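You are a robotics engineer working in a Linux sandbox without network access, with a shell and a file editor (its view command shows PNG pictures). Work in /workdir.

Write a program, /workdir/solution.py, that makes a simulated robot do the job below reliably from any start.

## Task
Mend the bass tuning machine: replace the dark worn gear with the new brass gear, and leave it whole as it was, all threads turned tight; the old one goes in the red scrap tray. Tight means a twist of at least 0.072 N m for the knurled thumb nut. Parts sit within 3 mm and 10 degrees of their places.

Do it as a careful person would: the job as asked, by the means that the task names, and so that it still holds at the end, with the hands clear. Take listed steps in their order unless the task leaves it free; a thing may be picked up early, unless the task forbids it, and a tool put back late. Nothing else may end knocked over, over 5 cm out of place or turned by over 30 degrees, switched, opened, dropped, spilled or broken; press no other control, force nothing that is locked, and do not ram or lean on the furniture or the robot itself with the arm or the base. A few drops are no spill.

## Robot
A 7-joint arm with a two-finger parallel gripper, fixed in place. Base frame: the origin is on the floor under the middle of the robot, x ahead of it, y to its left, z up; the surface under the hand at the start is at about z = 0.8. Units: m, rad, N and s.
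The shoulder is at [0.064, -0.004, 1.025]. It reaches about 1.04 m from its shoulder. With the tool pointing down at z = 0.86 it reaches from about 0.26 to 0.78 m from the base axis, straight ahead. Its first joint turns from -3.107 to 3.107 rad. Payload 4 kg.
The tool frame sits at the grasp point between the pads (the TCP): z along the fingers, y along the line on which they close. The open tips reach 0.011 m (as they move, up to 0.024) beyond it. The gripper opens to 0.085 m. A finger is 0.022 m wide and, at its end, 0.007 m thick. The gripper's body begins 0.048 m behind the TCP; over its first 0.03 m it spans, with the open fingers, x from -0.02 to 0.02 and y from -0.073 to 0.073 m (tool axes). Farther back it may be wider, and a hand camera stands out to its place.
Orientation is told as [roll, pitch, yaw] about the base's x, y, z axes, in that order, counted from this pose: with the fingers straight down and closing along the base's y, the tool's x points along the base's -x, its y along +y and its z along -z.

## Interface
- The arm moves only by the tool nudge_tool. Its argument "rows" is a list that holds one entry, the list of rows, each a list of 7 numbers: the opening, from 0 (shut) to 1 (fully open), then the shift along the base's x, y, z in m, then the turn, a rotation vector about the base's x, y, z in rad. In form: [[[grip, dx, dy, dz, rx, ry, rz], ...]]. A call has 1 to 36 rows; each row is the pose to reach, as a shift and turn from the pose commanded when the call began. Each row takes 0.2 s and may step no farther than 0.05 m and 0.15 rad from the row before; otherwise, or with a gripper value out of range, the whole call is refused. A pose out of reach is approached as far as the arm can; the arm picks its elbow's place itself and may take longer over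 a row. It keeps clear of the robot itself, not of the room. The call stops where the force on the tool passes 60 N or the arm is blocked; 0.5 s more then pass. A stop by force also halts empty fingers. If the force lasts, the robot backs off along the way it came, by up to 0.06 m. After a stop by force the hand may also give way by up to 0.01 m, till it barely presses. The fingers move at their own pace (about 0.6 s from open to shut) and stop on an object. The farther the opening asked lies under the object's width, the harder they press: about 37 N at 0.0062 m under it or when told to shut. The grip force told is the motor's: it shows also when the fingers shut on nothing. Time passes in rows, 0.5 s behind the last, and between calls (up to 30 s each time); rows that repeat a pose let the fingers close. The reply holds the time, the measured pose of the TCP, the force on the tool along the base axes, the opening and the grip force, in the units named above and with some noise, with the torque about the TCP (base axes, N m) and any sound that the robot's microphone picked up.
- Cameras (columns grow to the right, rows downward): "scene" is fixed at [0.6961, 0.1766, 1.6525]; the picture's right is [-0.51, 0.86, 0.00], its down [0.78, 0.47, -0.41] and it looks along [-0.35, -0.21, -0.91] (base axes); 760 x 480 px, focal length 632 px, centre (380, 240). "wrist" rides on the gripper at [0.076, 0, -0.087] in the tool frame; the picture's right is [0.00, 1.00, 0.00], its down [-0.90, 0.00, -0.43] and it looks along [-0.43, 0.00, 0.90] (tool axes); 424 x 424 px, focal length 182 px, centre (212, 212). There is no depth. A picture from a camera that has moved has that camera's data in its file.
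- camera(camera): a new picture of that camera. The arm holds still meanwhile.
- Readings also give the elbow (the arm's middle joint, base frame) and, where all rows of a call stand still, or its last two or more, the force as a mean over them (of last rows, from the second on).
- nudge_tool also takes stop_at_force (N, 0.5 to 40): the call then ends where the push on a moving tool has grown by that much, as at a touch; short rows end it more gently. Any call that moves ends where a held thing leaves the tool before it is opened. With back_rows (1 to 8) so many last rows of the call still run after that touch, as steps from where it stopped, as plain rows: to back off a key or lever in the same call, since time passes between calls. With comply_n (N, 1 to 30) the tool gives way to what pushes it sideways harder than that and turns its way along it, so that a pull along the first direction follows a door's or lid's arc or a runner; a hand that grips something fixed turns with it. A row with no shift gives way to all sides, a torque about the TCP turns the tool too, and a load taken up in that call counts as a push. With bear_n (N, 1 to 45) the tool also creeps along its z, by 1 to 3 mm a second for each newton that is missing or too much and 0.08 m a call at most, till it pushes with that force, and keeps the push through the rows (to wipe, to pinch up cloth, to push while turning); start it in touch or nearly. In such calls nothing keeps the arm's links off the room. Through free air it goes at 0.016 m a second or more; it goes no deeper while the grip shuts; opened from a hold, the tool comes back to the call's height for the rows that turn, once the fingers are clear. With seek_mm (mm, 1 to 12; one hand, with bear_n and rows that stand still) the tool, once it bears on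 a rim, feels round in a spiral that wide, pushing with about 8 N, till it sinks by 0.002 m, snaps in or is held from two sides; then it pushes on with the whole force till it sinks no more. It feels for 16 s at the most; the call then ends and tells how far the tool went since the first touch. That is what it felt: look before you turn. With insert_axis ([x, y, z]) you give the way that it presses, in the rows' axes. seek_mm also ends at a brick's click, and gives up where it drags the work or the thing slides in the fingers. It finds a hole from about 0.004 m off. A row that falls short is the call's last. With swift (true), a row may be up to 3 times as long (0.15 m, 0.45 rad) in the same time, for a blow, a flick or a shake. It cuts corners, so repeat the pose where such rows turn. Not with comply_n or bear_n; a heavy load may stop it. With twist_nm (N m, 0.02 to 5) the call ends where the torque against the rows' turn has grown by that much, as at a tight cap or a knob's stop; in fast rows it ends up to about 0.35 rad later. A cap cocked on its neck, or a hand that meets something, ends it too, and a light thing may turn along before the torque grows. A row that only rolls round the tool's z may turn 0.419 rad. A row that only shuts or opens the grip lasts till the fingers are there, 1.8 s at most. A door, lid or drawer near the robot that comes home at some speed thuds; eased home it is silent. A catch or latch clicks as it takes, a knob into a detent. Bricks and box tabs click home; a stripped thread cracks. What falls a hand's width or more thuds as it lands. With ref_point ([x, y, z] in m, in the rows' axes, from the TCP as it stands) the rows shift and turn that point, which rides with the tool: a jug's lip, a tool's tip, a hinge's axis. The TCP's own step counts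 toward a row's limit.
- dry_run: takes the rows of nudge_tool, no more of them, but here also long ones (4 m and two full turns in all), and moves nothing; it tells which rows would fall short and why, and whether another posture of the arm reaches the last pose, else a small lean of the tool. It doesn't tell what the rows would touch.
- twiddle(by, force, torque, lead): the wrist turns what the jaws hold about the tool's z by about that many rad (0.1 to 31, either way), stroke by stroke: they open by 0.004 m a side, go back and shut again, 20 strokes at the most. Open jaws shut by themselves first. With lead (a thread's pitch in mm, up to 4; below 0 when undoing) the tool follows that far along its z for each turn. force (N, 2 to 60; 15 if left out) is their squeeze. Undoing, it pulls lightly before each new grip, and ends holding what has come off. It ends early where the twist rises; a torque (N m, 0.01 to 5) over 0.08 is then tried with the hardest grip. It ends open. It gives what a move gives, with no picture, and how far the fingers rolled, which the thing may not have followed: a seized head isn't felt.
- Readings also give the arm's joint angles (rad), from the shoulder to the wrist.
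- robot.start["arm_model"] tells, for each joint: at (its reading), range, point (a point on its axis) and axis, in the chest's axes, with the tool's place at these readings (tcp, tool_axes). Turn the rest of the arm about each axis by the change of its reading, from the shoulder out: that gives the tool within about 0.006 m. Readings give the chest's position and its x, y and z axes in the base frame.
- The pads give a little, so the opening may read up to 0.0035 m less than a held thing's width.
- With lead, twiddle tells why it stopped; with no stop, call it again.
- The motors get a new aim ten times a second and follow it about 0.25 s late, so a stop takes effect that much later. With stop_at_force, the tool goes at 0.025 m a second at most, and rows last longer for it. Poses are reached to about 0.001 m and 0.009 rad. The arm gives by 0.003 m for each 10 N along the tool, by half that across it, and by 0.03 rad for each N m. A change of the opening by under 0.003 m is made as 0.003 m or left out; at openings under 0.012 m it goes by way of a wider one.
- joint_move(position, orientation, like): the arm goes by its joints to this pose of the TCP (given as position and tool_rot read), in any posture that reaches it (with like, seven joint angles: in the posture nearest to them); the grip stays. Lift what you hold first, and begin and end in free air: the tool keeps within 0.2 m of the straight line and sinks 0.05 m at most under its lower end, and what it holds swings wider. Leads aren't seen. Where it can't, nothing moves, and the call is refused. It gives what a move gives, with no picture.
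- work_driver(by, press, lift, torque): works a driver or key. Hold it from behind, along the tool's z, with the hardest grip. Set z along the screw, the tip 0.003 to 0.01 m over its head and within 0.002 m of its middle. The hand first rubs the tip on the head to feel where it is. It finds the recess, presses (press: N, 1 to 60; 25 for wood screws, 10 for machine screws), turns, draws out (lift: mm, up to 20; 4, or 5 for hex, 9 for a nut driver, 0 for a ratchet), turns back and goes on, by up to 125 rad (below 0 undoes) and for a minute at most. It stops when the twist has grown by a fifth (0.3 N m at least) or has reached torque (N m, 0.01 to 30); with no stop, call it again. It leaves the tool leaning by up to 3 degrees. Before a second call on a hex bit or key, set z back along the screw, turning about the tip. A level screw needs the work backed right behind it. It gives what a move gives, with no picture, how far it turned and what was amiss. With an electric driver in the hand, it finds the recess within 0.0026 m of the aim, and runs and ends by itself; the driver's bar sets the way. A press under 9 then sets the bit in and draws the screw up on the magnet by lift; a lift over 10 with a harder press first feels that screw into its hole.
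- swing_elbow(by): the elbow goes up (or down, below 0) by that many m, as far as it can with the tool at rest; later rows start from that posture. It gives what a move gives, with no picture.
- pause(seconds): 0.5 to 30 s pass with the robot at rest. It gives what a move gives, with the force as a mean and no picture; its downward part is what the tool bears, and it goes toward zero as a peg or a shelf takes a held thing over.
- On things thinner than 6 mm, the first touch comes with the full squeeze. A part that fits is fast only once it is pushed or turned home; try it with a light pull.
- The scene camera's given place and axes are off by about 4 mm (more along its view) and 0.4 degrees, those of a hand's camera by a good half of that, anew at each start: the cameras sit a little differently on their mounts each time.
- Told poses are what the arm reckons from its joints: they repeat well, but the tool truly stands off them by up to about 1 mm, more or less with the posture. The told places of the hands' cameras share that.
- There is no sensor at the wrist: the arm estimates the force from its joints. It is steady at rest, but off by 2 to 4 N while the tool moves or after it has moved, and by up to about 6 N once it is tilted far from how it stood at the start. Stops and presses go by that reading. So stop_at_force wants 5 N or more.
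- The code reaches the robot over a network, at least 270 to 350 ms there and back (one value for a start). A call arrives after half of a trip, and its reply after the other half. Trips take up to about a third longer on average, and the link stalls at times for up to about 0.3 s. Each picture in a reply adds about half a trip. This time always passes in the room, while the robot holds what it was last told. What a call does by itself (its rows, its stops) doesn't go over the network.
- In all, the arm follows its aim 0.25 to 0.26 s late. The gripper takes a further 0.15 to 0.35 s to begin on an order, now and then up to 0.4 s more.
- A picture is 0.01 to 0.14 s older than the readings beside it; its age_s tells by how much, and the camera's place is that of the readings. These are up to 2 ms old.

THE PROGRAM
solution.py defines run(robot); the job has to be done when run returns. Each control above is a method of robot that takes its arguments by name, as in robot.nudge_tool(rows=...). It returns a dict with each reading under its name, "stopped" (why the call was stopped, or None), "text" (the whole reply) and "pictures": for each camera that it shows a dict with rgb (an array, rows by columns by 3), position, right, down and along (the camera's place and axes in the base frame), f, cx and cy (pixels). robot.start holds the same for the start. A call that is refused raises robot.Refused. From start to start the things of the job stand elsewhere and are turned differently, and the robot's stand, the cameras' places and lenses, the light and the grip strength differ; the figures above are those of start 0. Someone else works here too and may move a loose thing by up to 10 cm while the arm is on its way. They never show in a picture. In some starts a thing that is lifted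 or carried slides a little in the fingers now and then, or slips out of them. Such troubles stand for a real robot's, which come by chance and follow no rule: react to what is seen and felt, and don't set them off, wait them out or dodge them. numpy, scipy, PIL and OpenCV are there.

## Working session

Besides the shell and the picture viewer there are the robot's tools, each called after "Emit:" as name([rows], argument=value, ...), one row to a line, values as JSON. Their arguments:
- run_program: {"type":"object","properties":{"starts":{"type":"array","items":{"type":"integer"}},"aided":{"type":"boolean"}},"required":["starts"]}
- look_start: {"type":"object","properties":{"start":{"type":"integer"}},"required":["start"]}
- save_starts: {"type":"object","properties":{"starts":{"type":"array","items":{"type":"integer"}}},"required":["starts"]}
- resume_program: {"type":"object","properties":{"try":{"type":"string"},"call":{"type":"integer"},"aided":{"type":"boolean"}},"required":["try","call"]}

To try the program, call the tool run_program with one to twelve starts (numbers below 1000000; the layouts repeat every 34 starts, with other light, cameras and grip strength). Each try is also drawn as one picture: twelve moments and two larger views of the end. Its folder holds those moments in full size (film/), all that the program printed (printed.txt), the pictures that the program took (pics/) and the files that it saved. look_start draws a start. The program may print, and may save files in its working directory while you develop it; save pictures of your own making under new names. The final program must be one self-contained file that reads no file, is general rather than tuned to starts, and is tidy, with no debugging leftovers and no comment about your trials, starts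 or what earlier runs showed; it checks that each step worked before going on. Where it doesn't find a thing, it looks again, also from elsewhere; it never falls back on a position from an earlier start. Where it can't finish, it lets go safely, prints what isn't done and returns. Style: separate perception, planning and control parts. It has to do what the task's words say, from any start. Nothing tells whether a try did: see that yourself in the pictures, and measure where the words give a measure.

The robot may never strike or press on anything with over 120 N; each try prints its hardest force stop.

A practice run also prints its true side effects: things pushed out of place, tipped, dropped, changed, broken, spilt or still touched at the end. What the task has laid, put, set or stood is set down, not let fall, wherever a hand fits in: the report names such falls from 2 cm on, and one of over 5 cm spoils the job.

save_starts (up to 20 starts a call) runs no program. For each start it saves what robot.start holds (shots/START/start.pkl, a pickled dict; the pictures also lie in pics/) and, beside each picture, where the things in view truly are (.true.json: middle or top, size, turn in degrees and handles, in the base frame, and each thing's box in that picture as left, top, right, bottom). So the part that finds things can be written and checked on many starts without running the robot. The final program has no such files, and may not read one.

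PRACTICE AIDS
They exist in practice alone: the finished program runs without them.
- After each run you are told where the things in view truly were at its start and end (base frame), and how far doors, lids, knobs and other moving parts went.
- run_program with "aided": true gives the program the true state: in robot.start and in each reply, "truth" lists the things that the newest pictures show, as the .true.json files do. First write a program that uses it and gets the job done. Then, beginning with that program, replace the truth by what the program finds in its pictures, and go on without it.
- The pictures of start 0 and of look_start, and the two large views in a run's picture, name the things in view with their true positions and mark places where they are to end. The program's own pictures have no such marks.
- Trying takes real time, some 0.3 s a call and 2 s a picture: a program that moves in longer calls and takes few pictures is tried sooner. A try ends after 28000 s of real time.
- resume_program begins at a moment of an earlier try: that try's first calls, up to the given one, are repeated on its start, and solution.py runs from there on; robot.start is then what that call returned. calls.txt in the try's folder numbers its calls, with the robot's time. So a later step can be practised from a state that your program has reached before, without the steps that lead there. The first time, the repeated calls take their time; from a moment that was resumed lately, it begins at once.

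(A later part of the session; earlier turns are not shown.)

```bash
cd /workdir; wc -l src/*.py; cat src/a_model.py src/b_perception.py
```

```text
   91 src/a_model.py
  365 src/b_perception.py
  168 src/c_planning.py
  555 src/d_control.py
   52 src/z_dev.py
 1231 total
"""Mend a bass tuning machine: swap its worn gear for the new brass one.

The thumb nut and the washer come off and are set aside, the worn gear goes into the scrap
tray, and the new gear, the washer and the nut go back on; the nut is then turned tight.

The file has four parts: the things' shapes, perception, planning and control.
Units are m, rad and N. The machine's own frame has its origin on the bench under the post,
u toward the worm and v to the left of that.
"""
from dataclasses import dataclass, replace

import cv2
import numpy as np
from scipy.ndimage import gaussian_filter1d, map_coordinates, maximum_filter
from scipy.optimize import least_squares
from scipy.spatial import cKDTree
from scipy.spatial.transform import Rotation


# ======================================================================================
# Shapes of the things and of the robot
# ======================================================================================

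@dataclass(frozen=True)
class Part:
    """A ring-shaped part of the stack on the post."""
    name: str
    radius: float       # half-way up the teeth or the knurl
    bore: float         # half the width of the hole
    height: float
    seat: float         # height of its underside over the bench when it is fitted
    width: float        # what the jaws read when they hold it
    square: bool = False
    dark: bool = False

    @property
    def top(self):
        return self.seat + self.height


OLD_GEAR = Part('worn gear', 0.013, 0.0045, 0.009, 0.044, 0.0275, square=True, dark=True)
NEW_GEAR = Part('brass gear', 0.013, 0.0045, 0.009, 0.044, 0.0275, square=True)
WASHER = Part('washer', 0.0095, 0.003, 0.006, 0.053, 0.0189)
NUT = Part('thumb nut', 0.009, 0.0025, 0.011, 0.059, 0.0179)

NOMINAL_BENCH = 0.8
BASE = (0.0324, 0.0586, 0.006)      # the machine's wooden foot: half u, half v, height
BLOCK = (0.0277, 0.035, 0.040)      # the wooden block on it
PLATE = (0.023, 0.030, 0.043)       # the steel plate on the block
KEY = (0.0195, -0.068, 0.050)       # middle of the clover key: u, v, height
TRAY_FLOOR, TRAY_RIM = 0.004, 0.020

SHOULDER = np.array([0.06, 0.0, 1.025])
FULL_OPENING = 0.085
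TIP_REACH = 0.0237                  # how far the nearly shut finger tips reach past the TCP
CAMERA_SIDE, CAMERA_UP = 0.076, 0.087


def unit(angle):
    return np.stack([np.cos(angle), np.sin(angle)], -1)


def wrap(angle, period=2 * np.pi):
    return (angle + period / 2) % period - period / 2


def turned(points, angle):
    """Points in the plane, turned about the origin."""
    points = np.asarray(points, float)
    return points[..., :1] * unit(angle) + points[..., 1:2] * unit(angle + np.pi / 2)


def at_height(xy, z):
    xy = np.asarray(xy, float)
    return np.concatenate([xy, np.broadcast_to(z, xy.shape[:-1])[..., None]], -1)


@dataclass(frozen=True)
class Machine:
    """Where the tuning machine stands."""
    post: np.ndarray
    heading: float
    bench: float

    def to_world(self, uv):
        return self.post + turned(uv, self.heading)

    def to_local(self, xy):
        return turned(np.asarray(xy)[..., :2] - self.post, -self.heading)


# ======================================================================================
# Perception
# ======================================================================================

@dataclass(frozen=True)
class Grid:
    """A square patch of a level plane; rows run along x and columns along y."""
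    centre: np.ndarray
    half: float
    cell: float

    @property
    def middle(self):
        return int(round(self.half / self.cell))

    def points(self):
        steps = np.arange(-self.middle, self.middle + 1) * self.cell
        return self.centre + np.stack(np.meshgrid(steps, steps, indexing='ij'), -1)

    def place(self, index):
        return self.centre + (np.asarray(index) - self.middle) * self.cell

    def lookup(self, values, xy):
        index = np.rint((xy - self.centre) / self.cell).astype(int) + self.middle
        index = index.clip(0, 2 * self.middle)
        return values[index[..., 0], index[..., 1]]


class View:
    """A picture with its camera, and colour channels measured against the bench's grey."""

    def __init__(self, picture, mount_error=np.zeros(6), on_wrist=False):
        self.told_position = np.array(picture['position'], float)
        self.told_axes = np.array([picture[k] for k in ('right', 'down', 'along')], float)
        self.focal = picture['f']
        self.middle = np.array([picture['cx'], picture['cy']]) - 0.5
        self.correct(mount_error)
        rgb = picture['rgb'].astype(np.float32)
        red, green, blue = np.moveaxis((rgb + 6) / (self._bench_colour(rgb) + 6), -1, 0)
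        warm, yellow = np.log(red / green), np.log(green / blue)
        self.light = np.log((red + green) / 2)
        self.warmth = red - blue
        self.red = np.clip((warm - 2 * np.abs(yellow) - 0.05) / 0.1, 0, 1)
        self.wood = np.clip((np.minimum(warm, yellow) - 0.03) / 0.08, 0, 1) * (1 - self.red)
        self.brown = self.wood * np.clip((0.15 - self.light) / 0.2, 0, 1)
        self.tint = np.hypot(warm, yellow)
        self.unhidden = np.ones_like(self.light)
        if on_wrist:
            self.unhidden[int(self.middle[1] + 0.05 * self.focal):] = 0     # the fingers' rows

    def showing(self, part):
        """The channel in which this part's face stands out as bright."""
        return 0.5 * self.brown if part.dark else self.light

    def correct(self, mount_error):
        """Allow for the camera's shift and turn on its mount, both in its own axes."""
        self.position = self.told_position + mount_error[:3] @ self.told_axes
        self.axes = Rotation.from_rotvec(mount_error[3:]).as_matrix() @ self.told_axes

    def _bench_colour(self, rgb):
        """The commonest colour at bench height in the arm's working range."""
        xy = Grid(SHOULDER[:2], 0.75, 0.01).points()
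        near = np.linalg.norm(xy - SHOULDER[:2], axis=-1)
        points = at_height(xy[(near > 0.3) & (near < 0.75) & (xy[..., 0] > 0.1)], NOMINAL_BENCH)
        pixels = self.project(points)
        inside = ((pixels > 0) & (pixels < np.array(rgb.shape[1::-1]) - 1)).all(-1)
        if inside.sum() < 50:
            return np.median(rgb.reshape(-1, 3), 0)
        columns, rows = np.unique(np.rint(pixels[inside]).astype(int), axis=0).T
        colours = rgb[rows, columns] + 1
        level = colours.mean(1)
        plain = (level > 45) & (level < 190) & (np.ptp(colours, axis=1) < 0.25 * level)
        colours = colours[plain] if plain.sum() > 20 else colours
        level = colours.mean(1, keepdims=True)
        return (np.median(colours / level, 0) * np.median(level)).astype(np.float32)

    def project(self, points):
        local = (points - self.position) @ self.axes.T
        return self.middle + self.focal * local[..., :2] / np.maximum(local[..., 2:], 1e-3)

    def sample(self, channel, points, outside=0.0):
        pixels = np.moveaxis(self.project(points), -1, 0)[::-1]
        return map_coordinates(channel, pixels, order=1, cval=outside)

    def plan(self, channel, grid, z, outside=0.0):
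        """The channel as it would look from straight above if all were at height z."""
        return self.sample(channel, at_height(grid.points(), z), outside)


def find_edges(view, channel, points, normals, reach):
    """Along each level normal: the offset and steepness (per mm) of the sharpest rise."""
    step = 0.0002
    offsets = np.arange(-reach, reach + step / 2, step)
    lines = points[:, None] + offsets[:, None] * at_height(normals, 0.0)[:, None]
    slope = gaussian_filter1d(view.sample(channel, lines), 3, axis=1, order=1, mode='nearest')
    peak = slope.argmax(1).clip(1, len(offsets) - 2)
    before, best, after = (slope[np.arange(len(points)), peak + k] for k in (-1, 0, 1))
    fraction = np.clip(0.5 * (before - after) / np.minimum(before - 2 * best + after, -1e-9), -1, 1)
    return offsets[peak] + step * fraction, best * 0.001 / step


def strongest_peaks(score, grid, spacing, least, most=6):
    """Indices of the best local maxima of a score map."""
    crest = (score == maximum_filter(score, int(spacing / grid.cell) | 1)) & (score >= least)
    chosen = []
    for index in sorted(np.argwhere(crest), key=lambda i: -score[tuple(i)]):
        if all(np.linalg.norm(index - other) * grid.cell > spacing / 2 for other in chosen):
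            chosen.append(index)
            if len(chosen) == most:
                break
    return chosen


# ---- The machine ----

def spot_machines(view, bench, centre, radius):
    """Rough poses of whatever looks like the machine near centre, best first."""
    grid = Grid(centre, radius + 0.11, 0.004)
    bright = np.clip(view.light / 0.4, 0, 1) * (1 - np.maximum(view.wood, view.red))
    layers = [view.plan(view.wood, grid, bench + BASE[2]),
              view.plan(view.wood, grid, bench + PLATE[2], outside=1.0),
              view.plan(bright, grid, bench + KEY[2])]
    offsets = Grid(np.zeros(2), 0.11, grid.cell).points()
    headings = np.radians(np.arange(0, 360, 6))
    scores = []
    for heading in headings:
        local = turned(offsets, -heading)
        u, v = np.abs(local[..., 0]), np.abs(local[..., 1])
        beyond = np.maximum(u - BASE[0], v - BASE[1])
        from_key = np.linalg.norm(local - KEY[:2], axis=-1)
        foot = (u < BASE[0] - 0.003) & (v > BLOCK[1] + 0.003) & (v < BASE[1] - 0.003)
        around = (beyond > 0.008) & (beyond < 0.02)
        plate = (u < PLATE[0] - 0.003) & (v < PLATE[1] - 0.003)
        key, by_key = from_key < 0.012, (from_key > 0.024) & (from_key < 0.03) & (v > -KEY[1])
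        kernels = [foot / foot.sum() - around / around.sum(), -0.7 * plate / plate.sum(),
                   0.5 * (key / key.sum() - by_key / by_key.sum())]
        scores.append(sum(cv2.filter2D(layer, -1, kernel.astype(np.float32))
                          for layer, kernel in zip(layers, kernels)))
    best, best_heading = np.max(scores, 0), headings[np.argmax(scores, 0)]
    best[np.linalg.norm(grid.points() - centre, axis=-1) > radius] = 0
    return [Machine(grid.place(i), best_heading[tuple(i)], bench)
            for i in strongest_peaks(best, grid, 0.1, 0.7, most=2)]


def machine_outline(machine):
    """Points on the machine's wooden edges, with level normals that point onto the wood."""
    lines = [((-PLATE[0], -0.024), (-PLATE[0], 0.024), PLATE[2], (-1, 0), 14)]
    for side in (-1, 1):
        foot_end, plate_end = side * BASE[1], side * PLATE[1]
        lines += [((-0.016, plate_end), (0.008, plate_end), PLATE[2], (0, side), 10),
                  ((-0.026, foot_end), (0.004, foot_end), BASE[2], (0, -side), 10),
                  ((-BASE[0], side * 0.047), (-BASE[0], side * 0.054), BASE[2], (1, 0), 4)]
    lines += [((0.008, BASE[1]), (0.026, BASE[1]), BASE[2], (0, -1), 6),
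              ((BASE[0], 0.047), (BASE[0], 0.054), BASE[2], (-1, 0), 4),
              ((-BLOCK[0], -0.031), (-BLOCK[0], 0.031), BLOCK[2], (1, 0), 14)]
    points = np.vstack([at_height(machine.to_world(np.linspace(a, b, n)), machine.bench + z)
                        for a, b, z, _, n in lines])
    normals = np.vstack([np.tile(normal, (n, 1)) for *_, normal, n in lines])
    return points, turned(normals, machine.heading)


def measure_machine(views, guess):
    """Fit the machine's pose and the wrist camera's mount error to views from several sides.

    Returns both, and the share of the outline that was found where the fit puts it.
    """
    usual_error = 0.004

    def posed(x):
        for view in views:
            view.correct(x[3:])
        return Machine(x[:2], x[2], guess.bench)

    def misses(x, edges):
        points, _ = machine_outline(posed(x))
        return np.concatenate([((view.project(points) - pixels) * across).sum(1)[sharp]
                               for view, (pixels, across, sharp) in zip(views, edges)])

    x = np.r_[guess.post, guess.heading, np.zeros(6)]
    for reach in (0.008, 0.005, 0.003, 0.002, 0.002):
        points, normals = machine_outline(posed(x))
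        edges = []
        for view in views:
            offset, steepness = find_edges(view, view.warmth, points, normals, reach)
            found = points + at_height(offset[:, None] * normals, 0.0)
            pixels = view.project(found)
            along = view.project(found + at_height(1e-4 * turned(normals, np.pi / 2), 0.0)) - pixels
            across = turned(along, np.pi / 2) / np.linalg.norm(along, axis=1, keepdims=True)
            edges.append((pixels, across, steepness > 0.05))
        x = least_squares(lambda x: np.r_[np.arcsinh(misses(x, edges) / 0.3) / 2, x[3:] / usual_error],
                          x, x_scale=1e-3).x
    share = (np.abs(misses(x, edges)) < 0.8).sum() / (len(views) * len(points))
    return posed(x), x[3:], share


# ---- The loose parts ----

@dataclass(frozen=True)
class Sighting:
    """A part seen lying flat: the middle of its top face, and the turn of a square bore."""
    top: np.ndarray
    turn: float
    score: float

    @property
    def xy(self):
        return self.top[:2]


def spot_rings(view, part, centre, half, z, least):
    """Sightings of rings like this part, with their top face at height z, best first."""
    grid = Grid(np.asarray(centre[:2]), half + 0.02, 0.001)
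    light = cv2.GaussianBlur(view.plan(view.showing(part), grid, z), (0, 0), 0.7)
    rim_gap, bore_gap = (0.003, 0.003) if part.square else (0.002, 0.002)

    def shifted(offset):
        shift = np.float32([[1, 0, -offset[1] / grid.cell], [0, 1, -offset[0] / grid.cell]])
        return cv2.warpAffine(light, shift, light.shape[::-1], borderMode=cv2.BORDER_REPLICATE)

    points = grid.points()
    slant = (points - view.position[:2]) / (view.position[2] - z)
    rim, bore = [], []
    for direction in unit(np.arange(16) * np.pi / 8):
        face = shifted(direction * (part.radius - rim_gap))
        wall = np.maximum(-slant @ direction, 0) * part.height
        spots = points + direction * (part.radius + rim_gap + wall[..., None])
        rim.append(np.clip((face - grid.lookup(light, spots)) / 0.25, -1, 1))
        hole = shifted(direction * (part.bore + bore_gap)) - shifted(direction * part.bore * 0.3)
        bore.append(np.clip(hole / 0.2, -1, 1))
    rim, bore = np.mean(rim, 0), np.mean(bore, 0)
    score = cv2.GaussianBlur(rim * (0.6 + 0.4 * bore), (0, 0), 0.7) * (rim > 0)
    score[np.abs(points - grid.centre).max(-1) > half] = 0
    return [Sighting(at_height(grid.place(i), z), 0.0, score[tuple(i)])
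            for i in strongest_peaks(score, grid, 2 * part.radius, least)]


def measure_ring(view, part, sighting):
    """Sharpen a sighting by the edges of the ring's top face."""
    top, turn = sighting.top.copy(), sighting.turn
    light = np.exp(view.showing(part))
    directions = unit(np.arange(88) * np.pi / 44)
    for reach in (0.003, 0.002, 0.002):
        slant = (top[:2] - view.position[:2]) / (view.position[2] - top[2])
        clear = directions[directions @ slant * part.height > -0.001]
        rim = top + at_height(clear * part.radius, 0.0)
        offsets, steepness = find_edges(view, light, rim, -clear, reach)
        rows = [np.c_[clear, np.ones(len(clear)), np.zeros(len(clear))]]
        values, weights = [-offsets], [steepness > 0.3 * np.median(steepness)]
        if part.square:
            turn = bore_turn(view, part, top, light)
            normals = np.repeat(unit(turn + np.arange(4) * np.pi / 2), 9, 0)
            spread = np.tile(np.linspace(-0.0025, 0.0025, 9), 4)[:, None]
            edge = normals * part.bore + spread * turned(normals, np.pi / 2)
        else:
            normals = directions[::2]
            edge = normals * part.bore
        offsets, steepness = find_edges(view, light, top + at_height(edge, 0.0), normals, reach)
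        rows.append(np.c_[normals, np.zeros(len(normals)), np.ones(len(normals))])
        values.append(offsets)
        weights.append(steepness > 0.3 * np.median(steepness))
        rows, values, weights = (np.concatenate(a) for a in (rows, values, weights))
        fit = least_squares(lambda x: np.r_[np.arcsinh((rows @ x - values)[weights] / 0.0008),
                                            x[2:] / 0.0003], np.zeros(4), x_scale=1e-3)
        top[:2] += fit.x[:2]
    return replace(sighting, top=top, turn=turn)


def bore_turn(view, part, top, light):
    """The direction of a side of the square bore, from its four-fold pattern of light."""
    angles = np.arange(72) * np.pi / 36
    rings = np.linspace(0.9, 1.6, 8)[:, None, None] * part.bore * unit(angles)
    profile = view.sample(light, top + at_height(rings, 0.0)).mean(0)
    return np.angle((profile * np.exp(4j * angles)).sum()) / 4


# ---- The tray and whatever else stands about ----

def disc(radius, grid):
    size = 2 * int(round(radius / grid.cell)) + 1
    return cv2.getStructuringElement(cv2.MORPH_ELLIPSE, (size, size))


def spot_trays(view, machine):
    """Places near the machine with a broad patch of plain red, best first."""
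    grid = Grid(machine.post, 0.45, 0.003)
    red = view.plan(view.red, grid, machine.bench + TRAY_RIM / 2)
    score = cv2.GaussianBlur(red, (0, 0), 0.014 / grid.cell)
    return [grid.place(i) for i in strongest_peaks(score, grid, 0.1, 0.4, most=3)]


def measure_tray(view, machine, near):
    """The outline of as much of the tray as shows from above, or None."""
    grid = Grid(near, 0.15, 0.001)
    red = (view.plan(view.red * view.unhidden, grid, machine.bench + TRAY_RIM) > 0.5)
    red = cv2.morphologyEx(red.astype(np.uint8), cv2.MORPH_OPEN, disc(0.001, grid))
    outlines = []
    for contour in cv2.findContours(red, cv2.RETR_EXTERNAL, cv2.CHAIN_APPROX_SIMPLE)[0]:
        hull = cv2.convexHull(contour)
        short, long = np.sort(cv2.minAreaRect(hull)[1]) * grid.cell
        solid = cv2.contourArea(contour) > 0.6 * cv2.contourArea(hull)
        if solid and 0.03 < short < 0.1 and long < 0.13:
            outlines.append(grid.place(hull[:, 0, ::-1]))
    return min(outlines, key=lambda o: np.linalg.norm(o.mean(0) - near), default=None)


def depth_inside(outline, xy):
    """How far a point lies inside an outline; below zero outside it."""
    return cv2.pointPolygonTest(np.float32(outline * 1000), tuple(xy * 1000.0), True) / 1000


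def tray_still_there(view, machine, outline):
    """Whether the red that now shows about an outline lies within it."""
    grid = Grid(outline.mean(0), 0.1, 0.003)
    red = grid.points()[view.plan(view.red, grid, machine.bench + TRAY_RIM) > 0.5]
    depths = np.array([depth_inside(outline, xy) for xy in red])
    within, astray = (depths > -0.005).sum(), ((depths <= -0.005) & (depths > -0.03)).sum()
    return within > 30 and astray < 0.1 * within


def machine_boxes():
    """The machine as upright boxes: (u from, u to, v from, v to, height of top)."""
    return [(-BASE[0], BASE[0], -BASE[1], BASE[1], BASE[2]),
            (-BLOCK[0], BLOCK[0], -BLOCK[1], BLOCK[1], PLATE[2]),
            (0.013, 0.026, -0.055, 0.026, 0.054),
            (KEY[0] - 0.0195, KEY[0] + 0.0195, KEY[1] - 0.006, KEY[1] + 0.014, KEY[2]),
            (KEY[0] - 0.009, KEY[0] + 0.009, KEY[1] - 0.018, KEY[1], KEY[2]),
            (-0.010, 0.010, -0.010, 0.010, NUT.top)]


def find_obstacles(view, machine, centre, half):
    """Points on the tops of all that stands on the bench around centre.

    The machine is known by its shape. The rest gets a height by its look: broad wood is the
    guitar, with pegs all round it; bright metal stands higher than dark or coloured things.
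    """
    grid = Grid(np.asarray(centre[:2]), half + 0.04, 0.002)
    unexplained = view.unhidden.copy()
    points = []
    for u0, u1, v0, v1, top in machine_boxes():
        steps = [np.linspace(a, b, int((b - a) / 0.003) + 2) for a, b in ((u0, u1), (v0, v1))]
        xy = machine.to_world(np.stack(np.meshgrid(*steps), -1).reshape(-1, 2))
        points.append(at_height(xy, machine.bench + top))
        corners = machine.to_world([(u, v) for u in (u0 - 0.003, u1 + 0.003)
                                    for v in (v0 - 0.003, v1 + 0.003)])
        under = top - 0.012 if v0 < -BASE[1] else 0.0
        pixels = view.project(np.vstack([at_height(corners, machine.bench + z)
                                         for z in (under, top)]))
        cv2.fillConvexPoly(unexplained, cv2.convexHull(np.int32(pixels.clip(-9999, 9999))), 0)

    def cells(mask, height, least_radius):
        seen = view.plan(mask * unexplained, grid, machine.bench + height) > 0.5
        return cv2.morphologyEx(seen.astype(np.uint8), cv2.MORPH_OPEN, disc(least_radius, grid))

    _, labels, boxes, _ = cv2.connectedComponentsWithStats(cells(view.wood, 0.05, 0.002))
    broad = boxes[:, 2:4].max(1) * grid.cell > 0.04
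    guitar = (broad[labels] & (labels > 0)).astype(np.uint8)
    low = ((view.tint > 0.16) | (view.light < -0.7)) & (view.red < 0.5)
    layers = [(guitar, 0.06), (cv2.dilate(guitar, disc(0.026, grid)), 0.036),
              (cells((view.light > 0.55) & (view.tint < 0.16), 0.02, 0.002), 0.02),
              (cells(low, 0.015, 0.002), 0.018), (cells(view.red, TRAY_RIM, 0.002), TRAY_RIM)]
    points += [at_height(grid.points()[mask > 0], machine.bench + z) for mask, z in layers]
    points = np.vstack(points)
    return points[np.abs(points[:, :2] - grid.centre).max(1) <= half]
```

```bash
cd /workdir; cat src/c_planning.py src/z_dev.py; cat dev/build.sh dev/lg.sh
```

```text
# ======================================================================================
# Planning
# ======================================================================================

TIP_GAP = 0.0015                    # finger tips end this far over a held part's underside
GRIP_HEIGHT = TIP_REACH + TIP_GAP   # so the TCP stands this far over that underside
ELBOW_ROOM = 0.011                  # how much wider than a part the jaws open to take it


@dataclass(frozen=True)
class Pose:
    """A pose of the TCP: turned by yaw about the vertical, then leaned by a level rotation vector."""
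    position: np.ndarray
    yaw: float
    lean: np.ndarray

    @property
    def xy(self):
        return self.position[:2]

    @property
    def rotation(self):
        return Rotation.from_rotvec([*self.lean, 0]) * Rotation.from_rotvec([0, 0, self.yaw])

    @property
    def up(self):
        return self.rotation.apply([0, 0, 1])

    def backed_off(self, distance):
        return replace(self, position=self.position + distance * self.up)

    def at(self, z):
        return replace(self, position=at_height(self.xy, z))


def upright(xy, z, yaw):
    return Pose(at_height(xy, z), yaw, np.zeros(2))


def azimuth(xy):
    return np.arctan2(xy[1] - SHOULDER[1], xy[0] - SHOULDER[0])


def easy_yaw(xy):
    """The yaw at which the last joint is in the middle of its range."""
    return azimuth(xy) + np.pi


def in_reach(pose):
    wrist = pose.position + 0.31 * pose.up
    return np.linalg.norm(wrist - SHOULDER) < 0.722 and np.linalg.norm(pose.xy - SHOULDER[:2]) > 0.22


def reaching(xy, z, yaw):
    """The pose at this place, leaned outward just as far as reaching it takes."""
    pose = upright(xy, z, yaw)
    for angle in np.arange(0, 0.5, 0.01):
        pose = replace(pose, lean=angle * unit(azimuth(xy) - np.pi / 2))
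        if np.linalg.norm(pose.position + 0.31 * pose.up - SHOULDER) < 0.722:
            break
    return pose


def camera_over(xy, z, yaw=None):
    """The pose that puts the wrist camera at height z straight over a place."""
    yaw = easy_yaw(xy) if yaw is None else yaw
    return reaching(xy + CAMERA_SIDE * unit(yaw), z - CAMERA_UP, yaw)


def clearance(obstacles, pose, opening):
    """The least gap between the hand at this pose and the obstacles; below zero they overlap."""
    if not len(obstacles):
        return np.inf
    x, y, z = ((obstacles - pose.position) @ pose.rotation.as_matrix()).T
    over_tips, half = z + TIP_REACH, opening / 2
    tiers = [(0.0, 0.0, 0.011, half + 0.008), (0.018, 0.0, 0.0135, half + 0.022),
             (0.036, 0.0, 0.0195, half + 0.034), (0.06, 0.0, 0.02, 0.073),
             (0.09, -0.03, 0.075, 0.073)]
    return min(np.maximum(np.maximum(np.abs(x - middle) - half_x, np.abs(y) - half_y),
                          start - over_tips).min() for start, middle, half_x, half_y in tiers)


def grasp_pose(xy, support, yaw, tilt=0.0, aside=0.0):
    """The pose that grips a part lying at xy, leaned by tilt about the line the jaws close on."""
    pose = Pose(at_height(xy + aside * unit(yaw), support), yaw, tilt * unit(yaw + np.pi / 2))
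    tips = pose.position + [0, 0, TIP_GAP + 0.011 * np.sin(abs(tilt))]
    return replace(pose, position=tips + TIP_REACH * pose.up)


@dataclass(frozen=True)
class Grasp:
    pose: Pose
    true_to_post: bool      # the part can go from this grip straight onto the post


def plan_grasp(part, sighting, obstacles):
    """The best way to take a part that lies flat, or None if the hand fits nowhere."""
    support = sighting.top[2] - part.height
    distance = np.linalg.norm(obstacles[:, :2] - sighting.xy, axis=1)
    own = (distance < part.radius + 0.006) & (obstacles[:, 2] < support + 0.021)
    obstacles = obstacles[~own & (obstacles[:, 2] > support + 0.001)]
    easy = easy_yaw(sighting.xy)
    first = easy + wrap(sighting.turn - easy, np.pi / 2) if part.square else easy
    most_tilt = 0.3 if part.height > 0.008 else 0.15
    best, best_cost = None, np.inf
    for step in range(-12, 13):
        yaw = first + step * np.pi / 12
        if abs(yaw - easy) > 2.0:
            continue
        for tilt in np.linspace(-most_tilt, most_tilt, 7):
            for aside in (0.0, -0.005, 0.005):
                pose = grasp_pose(sighting.xy, support, yaw, tilt, aside)
                direct = abs(tilt) < 0.01 and aside == 0 and not (part.square and step % 6)
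                cost = 0.1 * abs(yaw - easy) + 2 * abs(tilt) + 60 * abs(aside) + (not direct)
                if cost >= best_cost or not in_reach(pose.backed_off(0.04)):
                    continue
                gap = clearance(obstacles, pose, part.width + ELBOW_ROOM)
                cost += 100 * max(0.0, 0.008 - gap) + 1000 * max(0.0, 0.002 - gap)
                if gap > -0.002 and cost < best_cost:
                    best, best_cost = Grasp(pose, direct), cost
    return best


def plan_parking(view, machine, obstacles, avoid):
    """A free place in easy reach on the near side of the machine, or None."""
    places = machine.to_world(Grid(np.array([-0.13, 0.0]), 0.22, 0.01).points().reshape(-1, 2))
    local = machine.to_local(places)
    reach = np.linalg.norm(places - SHOULDER[:2], axis=1)
    places = places[(local[:, 0] < -0.08) & (local[:, 0] > -0.2) & (reach > 0.33) & (reach < 0.68)]
    rims = at_height(places[:, None] + 0.035 * unit(np.arange(8) * np.pi / 4), machine.bench)
    places = places[(view.sample(view.unhidden, rims) > 0.5).all(1)]
    things = np.vstack([obstacles[:, :2], np.reshape(avoid, (-1, 2))])
    room = cKDTree(things).query(places)[0]
    cost = np.linalg.norm(places - machine.post, axis=1) + 6 * np.maximum(0, 0.07 - room)
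    cost[room < 0.04] = np.inf
    return places[cost.argmin()] if np.isfinite(cost).any() else None


def plan_scrapping(outline, obstacles, machine):
    """The pose at which to let go of the worn gear in the tray, or None if it finds no room.

    The gear goes down to the tray's floor where the fingers fit in beside it. Where the
    guitar overhangs too much of the tray for that, the finger tips stop just over the rim.
    """
    opening = OLD_GEAR.width + 0.006
    edge = np.vstack([np.linspace(a, b, int(np.linalg.norm(b - a) / 0.003) + 2)
                      for a, b in zip(outline, np.roll(outline, 1, 0))])
    middle = edge.mean(0)
    wall = at_height(edge + 0.003 * unit(np.arctan2(*(middle - edge).T[::-1])), machine.bench + TRAY_RIM)
    high = obstacles[obstacles[:, 2] > machine.bench + TRAY_RIM + 0.001]
    places = Grid(middle, 0.05, 0.002).points().reshape(-1, 2)
    inside = np.array([depth_inside(outline, xy) for xy in places]) - 0.016
    overhang = cKDTree(high[:, :2]).query(places)[0] - 0.014 if len(high) else np.inf
    room = np.minimum(inside, overhang)
    order = np.argsort(-room + 0.05 * np.linalg.norm(places - middle, axis=1))
    order = order[room[order] > -0.002][:40]
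    for height, things, least in ((TRAY_FLOOR, np.vstack([high, wall]), 0.003),
                                  (TRAY_RIM, high, 0.001), (TRAY_RIM, high, -0.002)):
        for turn in (0.0, 0.4, -0.4, 0.8, -0.8):
            for xy in places[order]:
                pose = reaching(xy, machine.bench + 0.07, machine.heading + np.pi + turn)
                lowest = machine.bench + height + 0.016 * np.linalg.norm(pose.lean)
                pose = pose.at(lowest).backed_off(GRIP_HEIGHT)
                if clearance(things, pose, opening) > least:
                    return pose
    return None




# ---- development harness (not part of the final file)
import pickle, traceback, functools, time as _time
_LOG = open('log.txt', 'w'); _SHOTS = []; _STACK = []; _N = [0]
_NAMES = dict(old='dark worn gear', new='new brass gear', washer='white thrust washer', nut='knurled thumb nut', tray='red scrap tray')
np.set_printoptions(precision=4, suppress=True, linewidth=200)
def _log(*a): _LOG.write(' '.join(map(str, a)) + '\n'); _LOG.flush()
def _short(x):
    if isinstance(x, Part): return x.name
    if isinstance(x, (View, Job)) or callable(x): return ''
    if isinstance(x, np.ndarray) and x.size > 6: return f'<{len(x)}>'
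    if isinstance(x, (tuple, list)): return '[' + ' '.join(filter(None, map(_short, x))) + ']'
    if isinstance(x, float): return f'{x:.4f}'
    if isinstance(x, Sighting): return f'S({x.top} {np.degrees(x.turn):.0f} {x.score:.2f})'
    if isinstance(x, Pose): return f'P({x.position} {x.yaw:.2f} {np.round(x.lean, 2)})'
    if isinstance(x, Grasp): return f'G({_short(x.pose)} {x.true_to_post})'
    if isinstance(x, Machine): return f'M({x.post} {np.degrees(x.heading):.1f} {x.bench:.4f})'
    return str(x)
def _trace(f, enter):
    @functools.wraps(f)
    def g(*a, **k):
        if enter: _log('>' * (len(_STACK) + 1), f.__name__, _short(a)); _STACK.append(f.__name__)
        try: r = f(*a, **k)
        except Exception as e: _log('!!', f.__name__, repr(e)); raise
        finally:
            if enter: _STACK.pop()
        if r is not None or not enter: _log('  =', f.__name__, _short(r))
        return r
    return g
for _n in [n for n in vars(Job) if callable(getattr(Job, n)) and n not in ('__init__', 'steps', 'rise', 'travel', 'look', 'look_down_on', 'survey', 'over_post', 'take', 'loose_rings')]: setattr(Job, _n, _trace(getattr(Job, _n), True))
for _n in [n for n in list(globals()) if n.startswith(('spot_', 'measure_', 'plan_'))]: globals()[_n] = _trace(globals()[_n], False)
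class _Spy:
    def __init__(s, r): s.r = r; s.start = r.start; s.Refused = r.Refused; s.last = r.start
    def __getattr__(s, name):
        def call(**k):
            r = getattr(s.r, name)(**k); _N[0] += 1
            if name == 'camera':
                T = {t['name']: t for t in r.get('truth', [])}
                _SHOTS.append(dict(n=_N[0], tag=(_STACK or ['-'])[-1], cam=k['camera'], pic=r['pictures'][k['camera']], pos=s.last['position'], rot=s.last['tool_rot'], truth=T))
                _log(f'    #{_N[0]} SHOT{len(_SHOTS) - 1}', k['camera'], *[f"{a}{T[n]['centre']}/{T[n]['yaw']:.0f}/{T[n]['tilt']}" for a, n in _NAMES.items() if n in T])
            else:
                s.last = l = r
                o = {a: b for a, b in k.items() if a != 'rows'}
                _log(f'    #{_N[0]}', name[:5], o or '', 't', l['time'], l['position'], l['tool_rot'], 'F', l['wrist_force'], 'w', l['gripper_width'], l['grasp_force'], l.get('fingers rolled', ''), (l['stopped'] or '')[:70], l.get('sound', ''))
            return r
        return call
_run = run
def run(robot):
    try: _run(_Spy(robot))
    except Exception: _log(traceback.format_exc()); print(traceback.format_exc()[-600:])
    finally: pickle.dump(_SHOTS, open('shots.pkl', 'wb'))
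#!/bin/bash
cd /workdir/src
if [ "$1" = final ]; then cat a_*.py b_*.py c_*.py d_*.py > ../solution.py; else cat a_*.py b_*.py c_*.py d_*.py z_dev.py > ../solution.py; fi
python -c "compile(open('../solution.py').read(),'s','exec')" && wc -l ../solution.py
#!/bin/bash
# lg.sh run from to : log lines between two call numbers
awk -v a=$2 -v b=$3 '{ if (match($0,/^ +#[0-9]+/)) n=substr($1,2)+0; if (n>=a && n<=b) print }' /workdir/runs/$1/log.txt | sed "s/stopped in row/ST/; s/: the force on.*//; s/{'stop_at_force': \(.\)}/f\1/; s/nudge //; s/, /,/g" | cut -c1-${4:-210}
```

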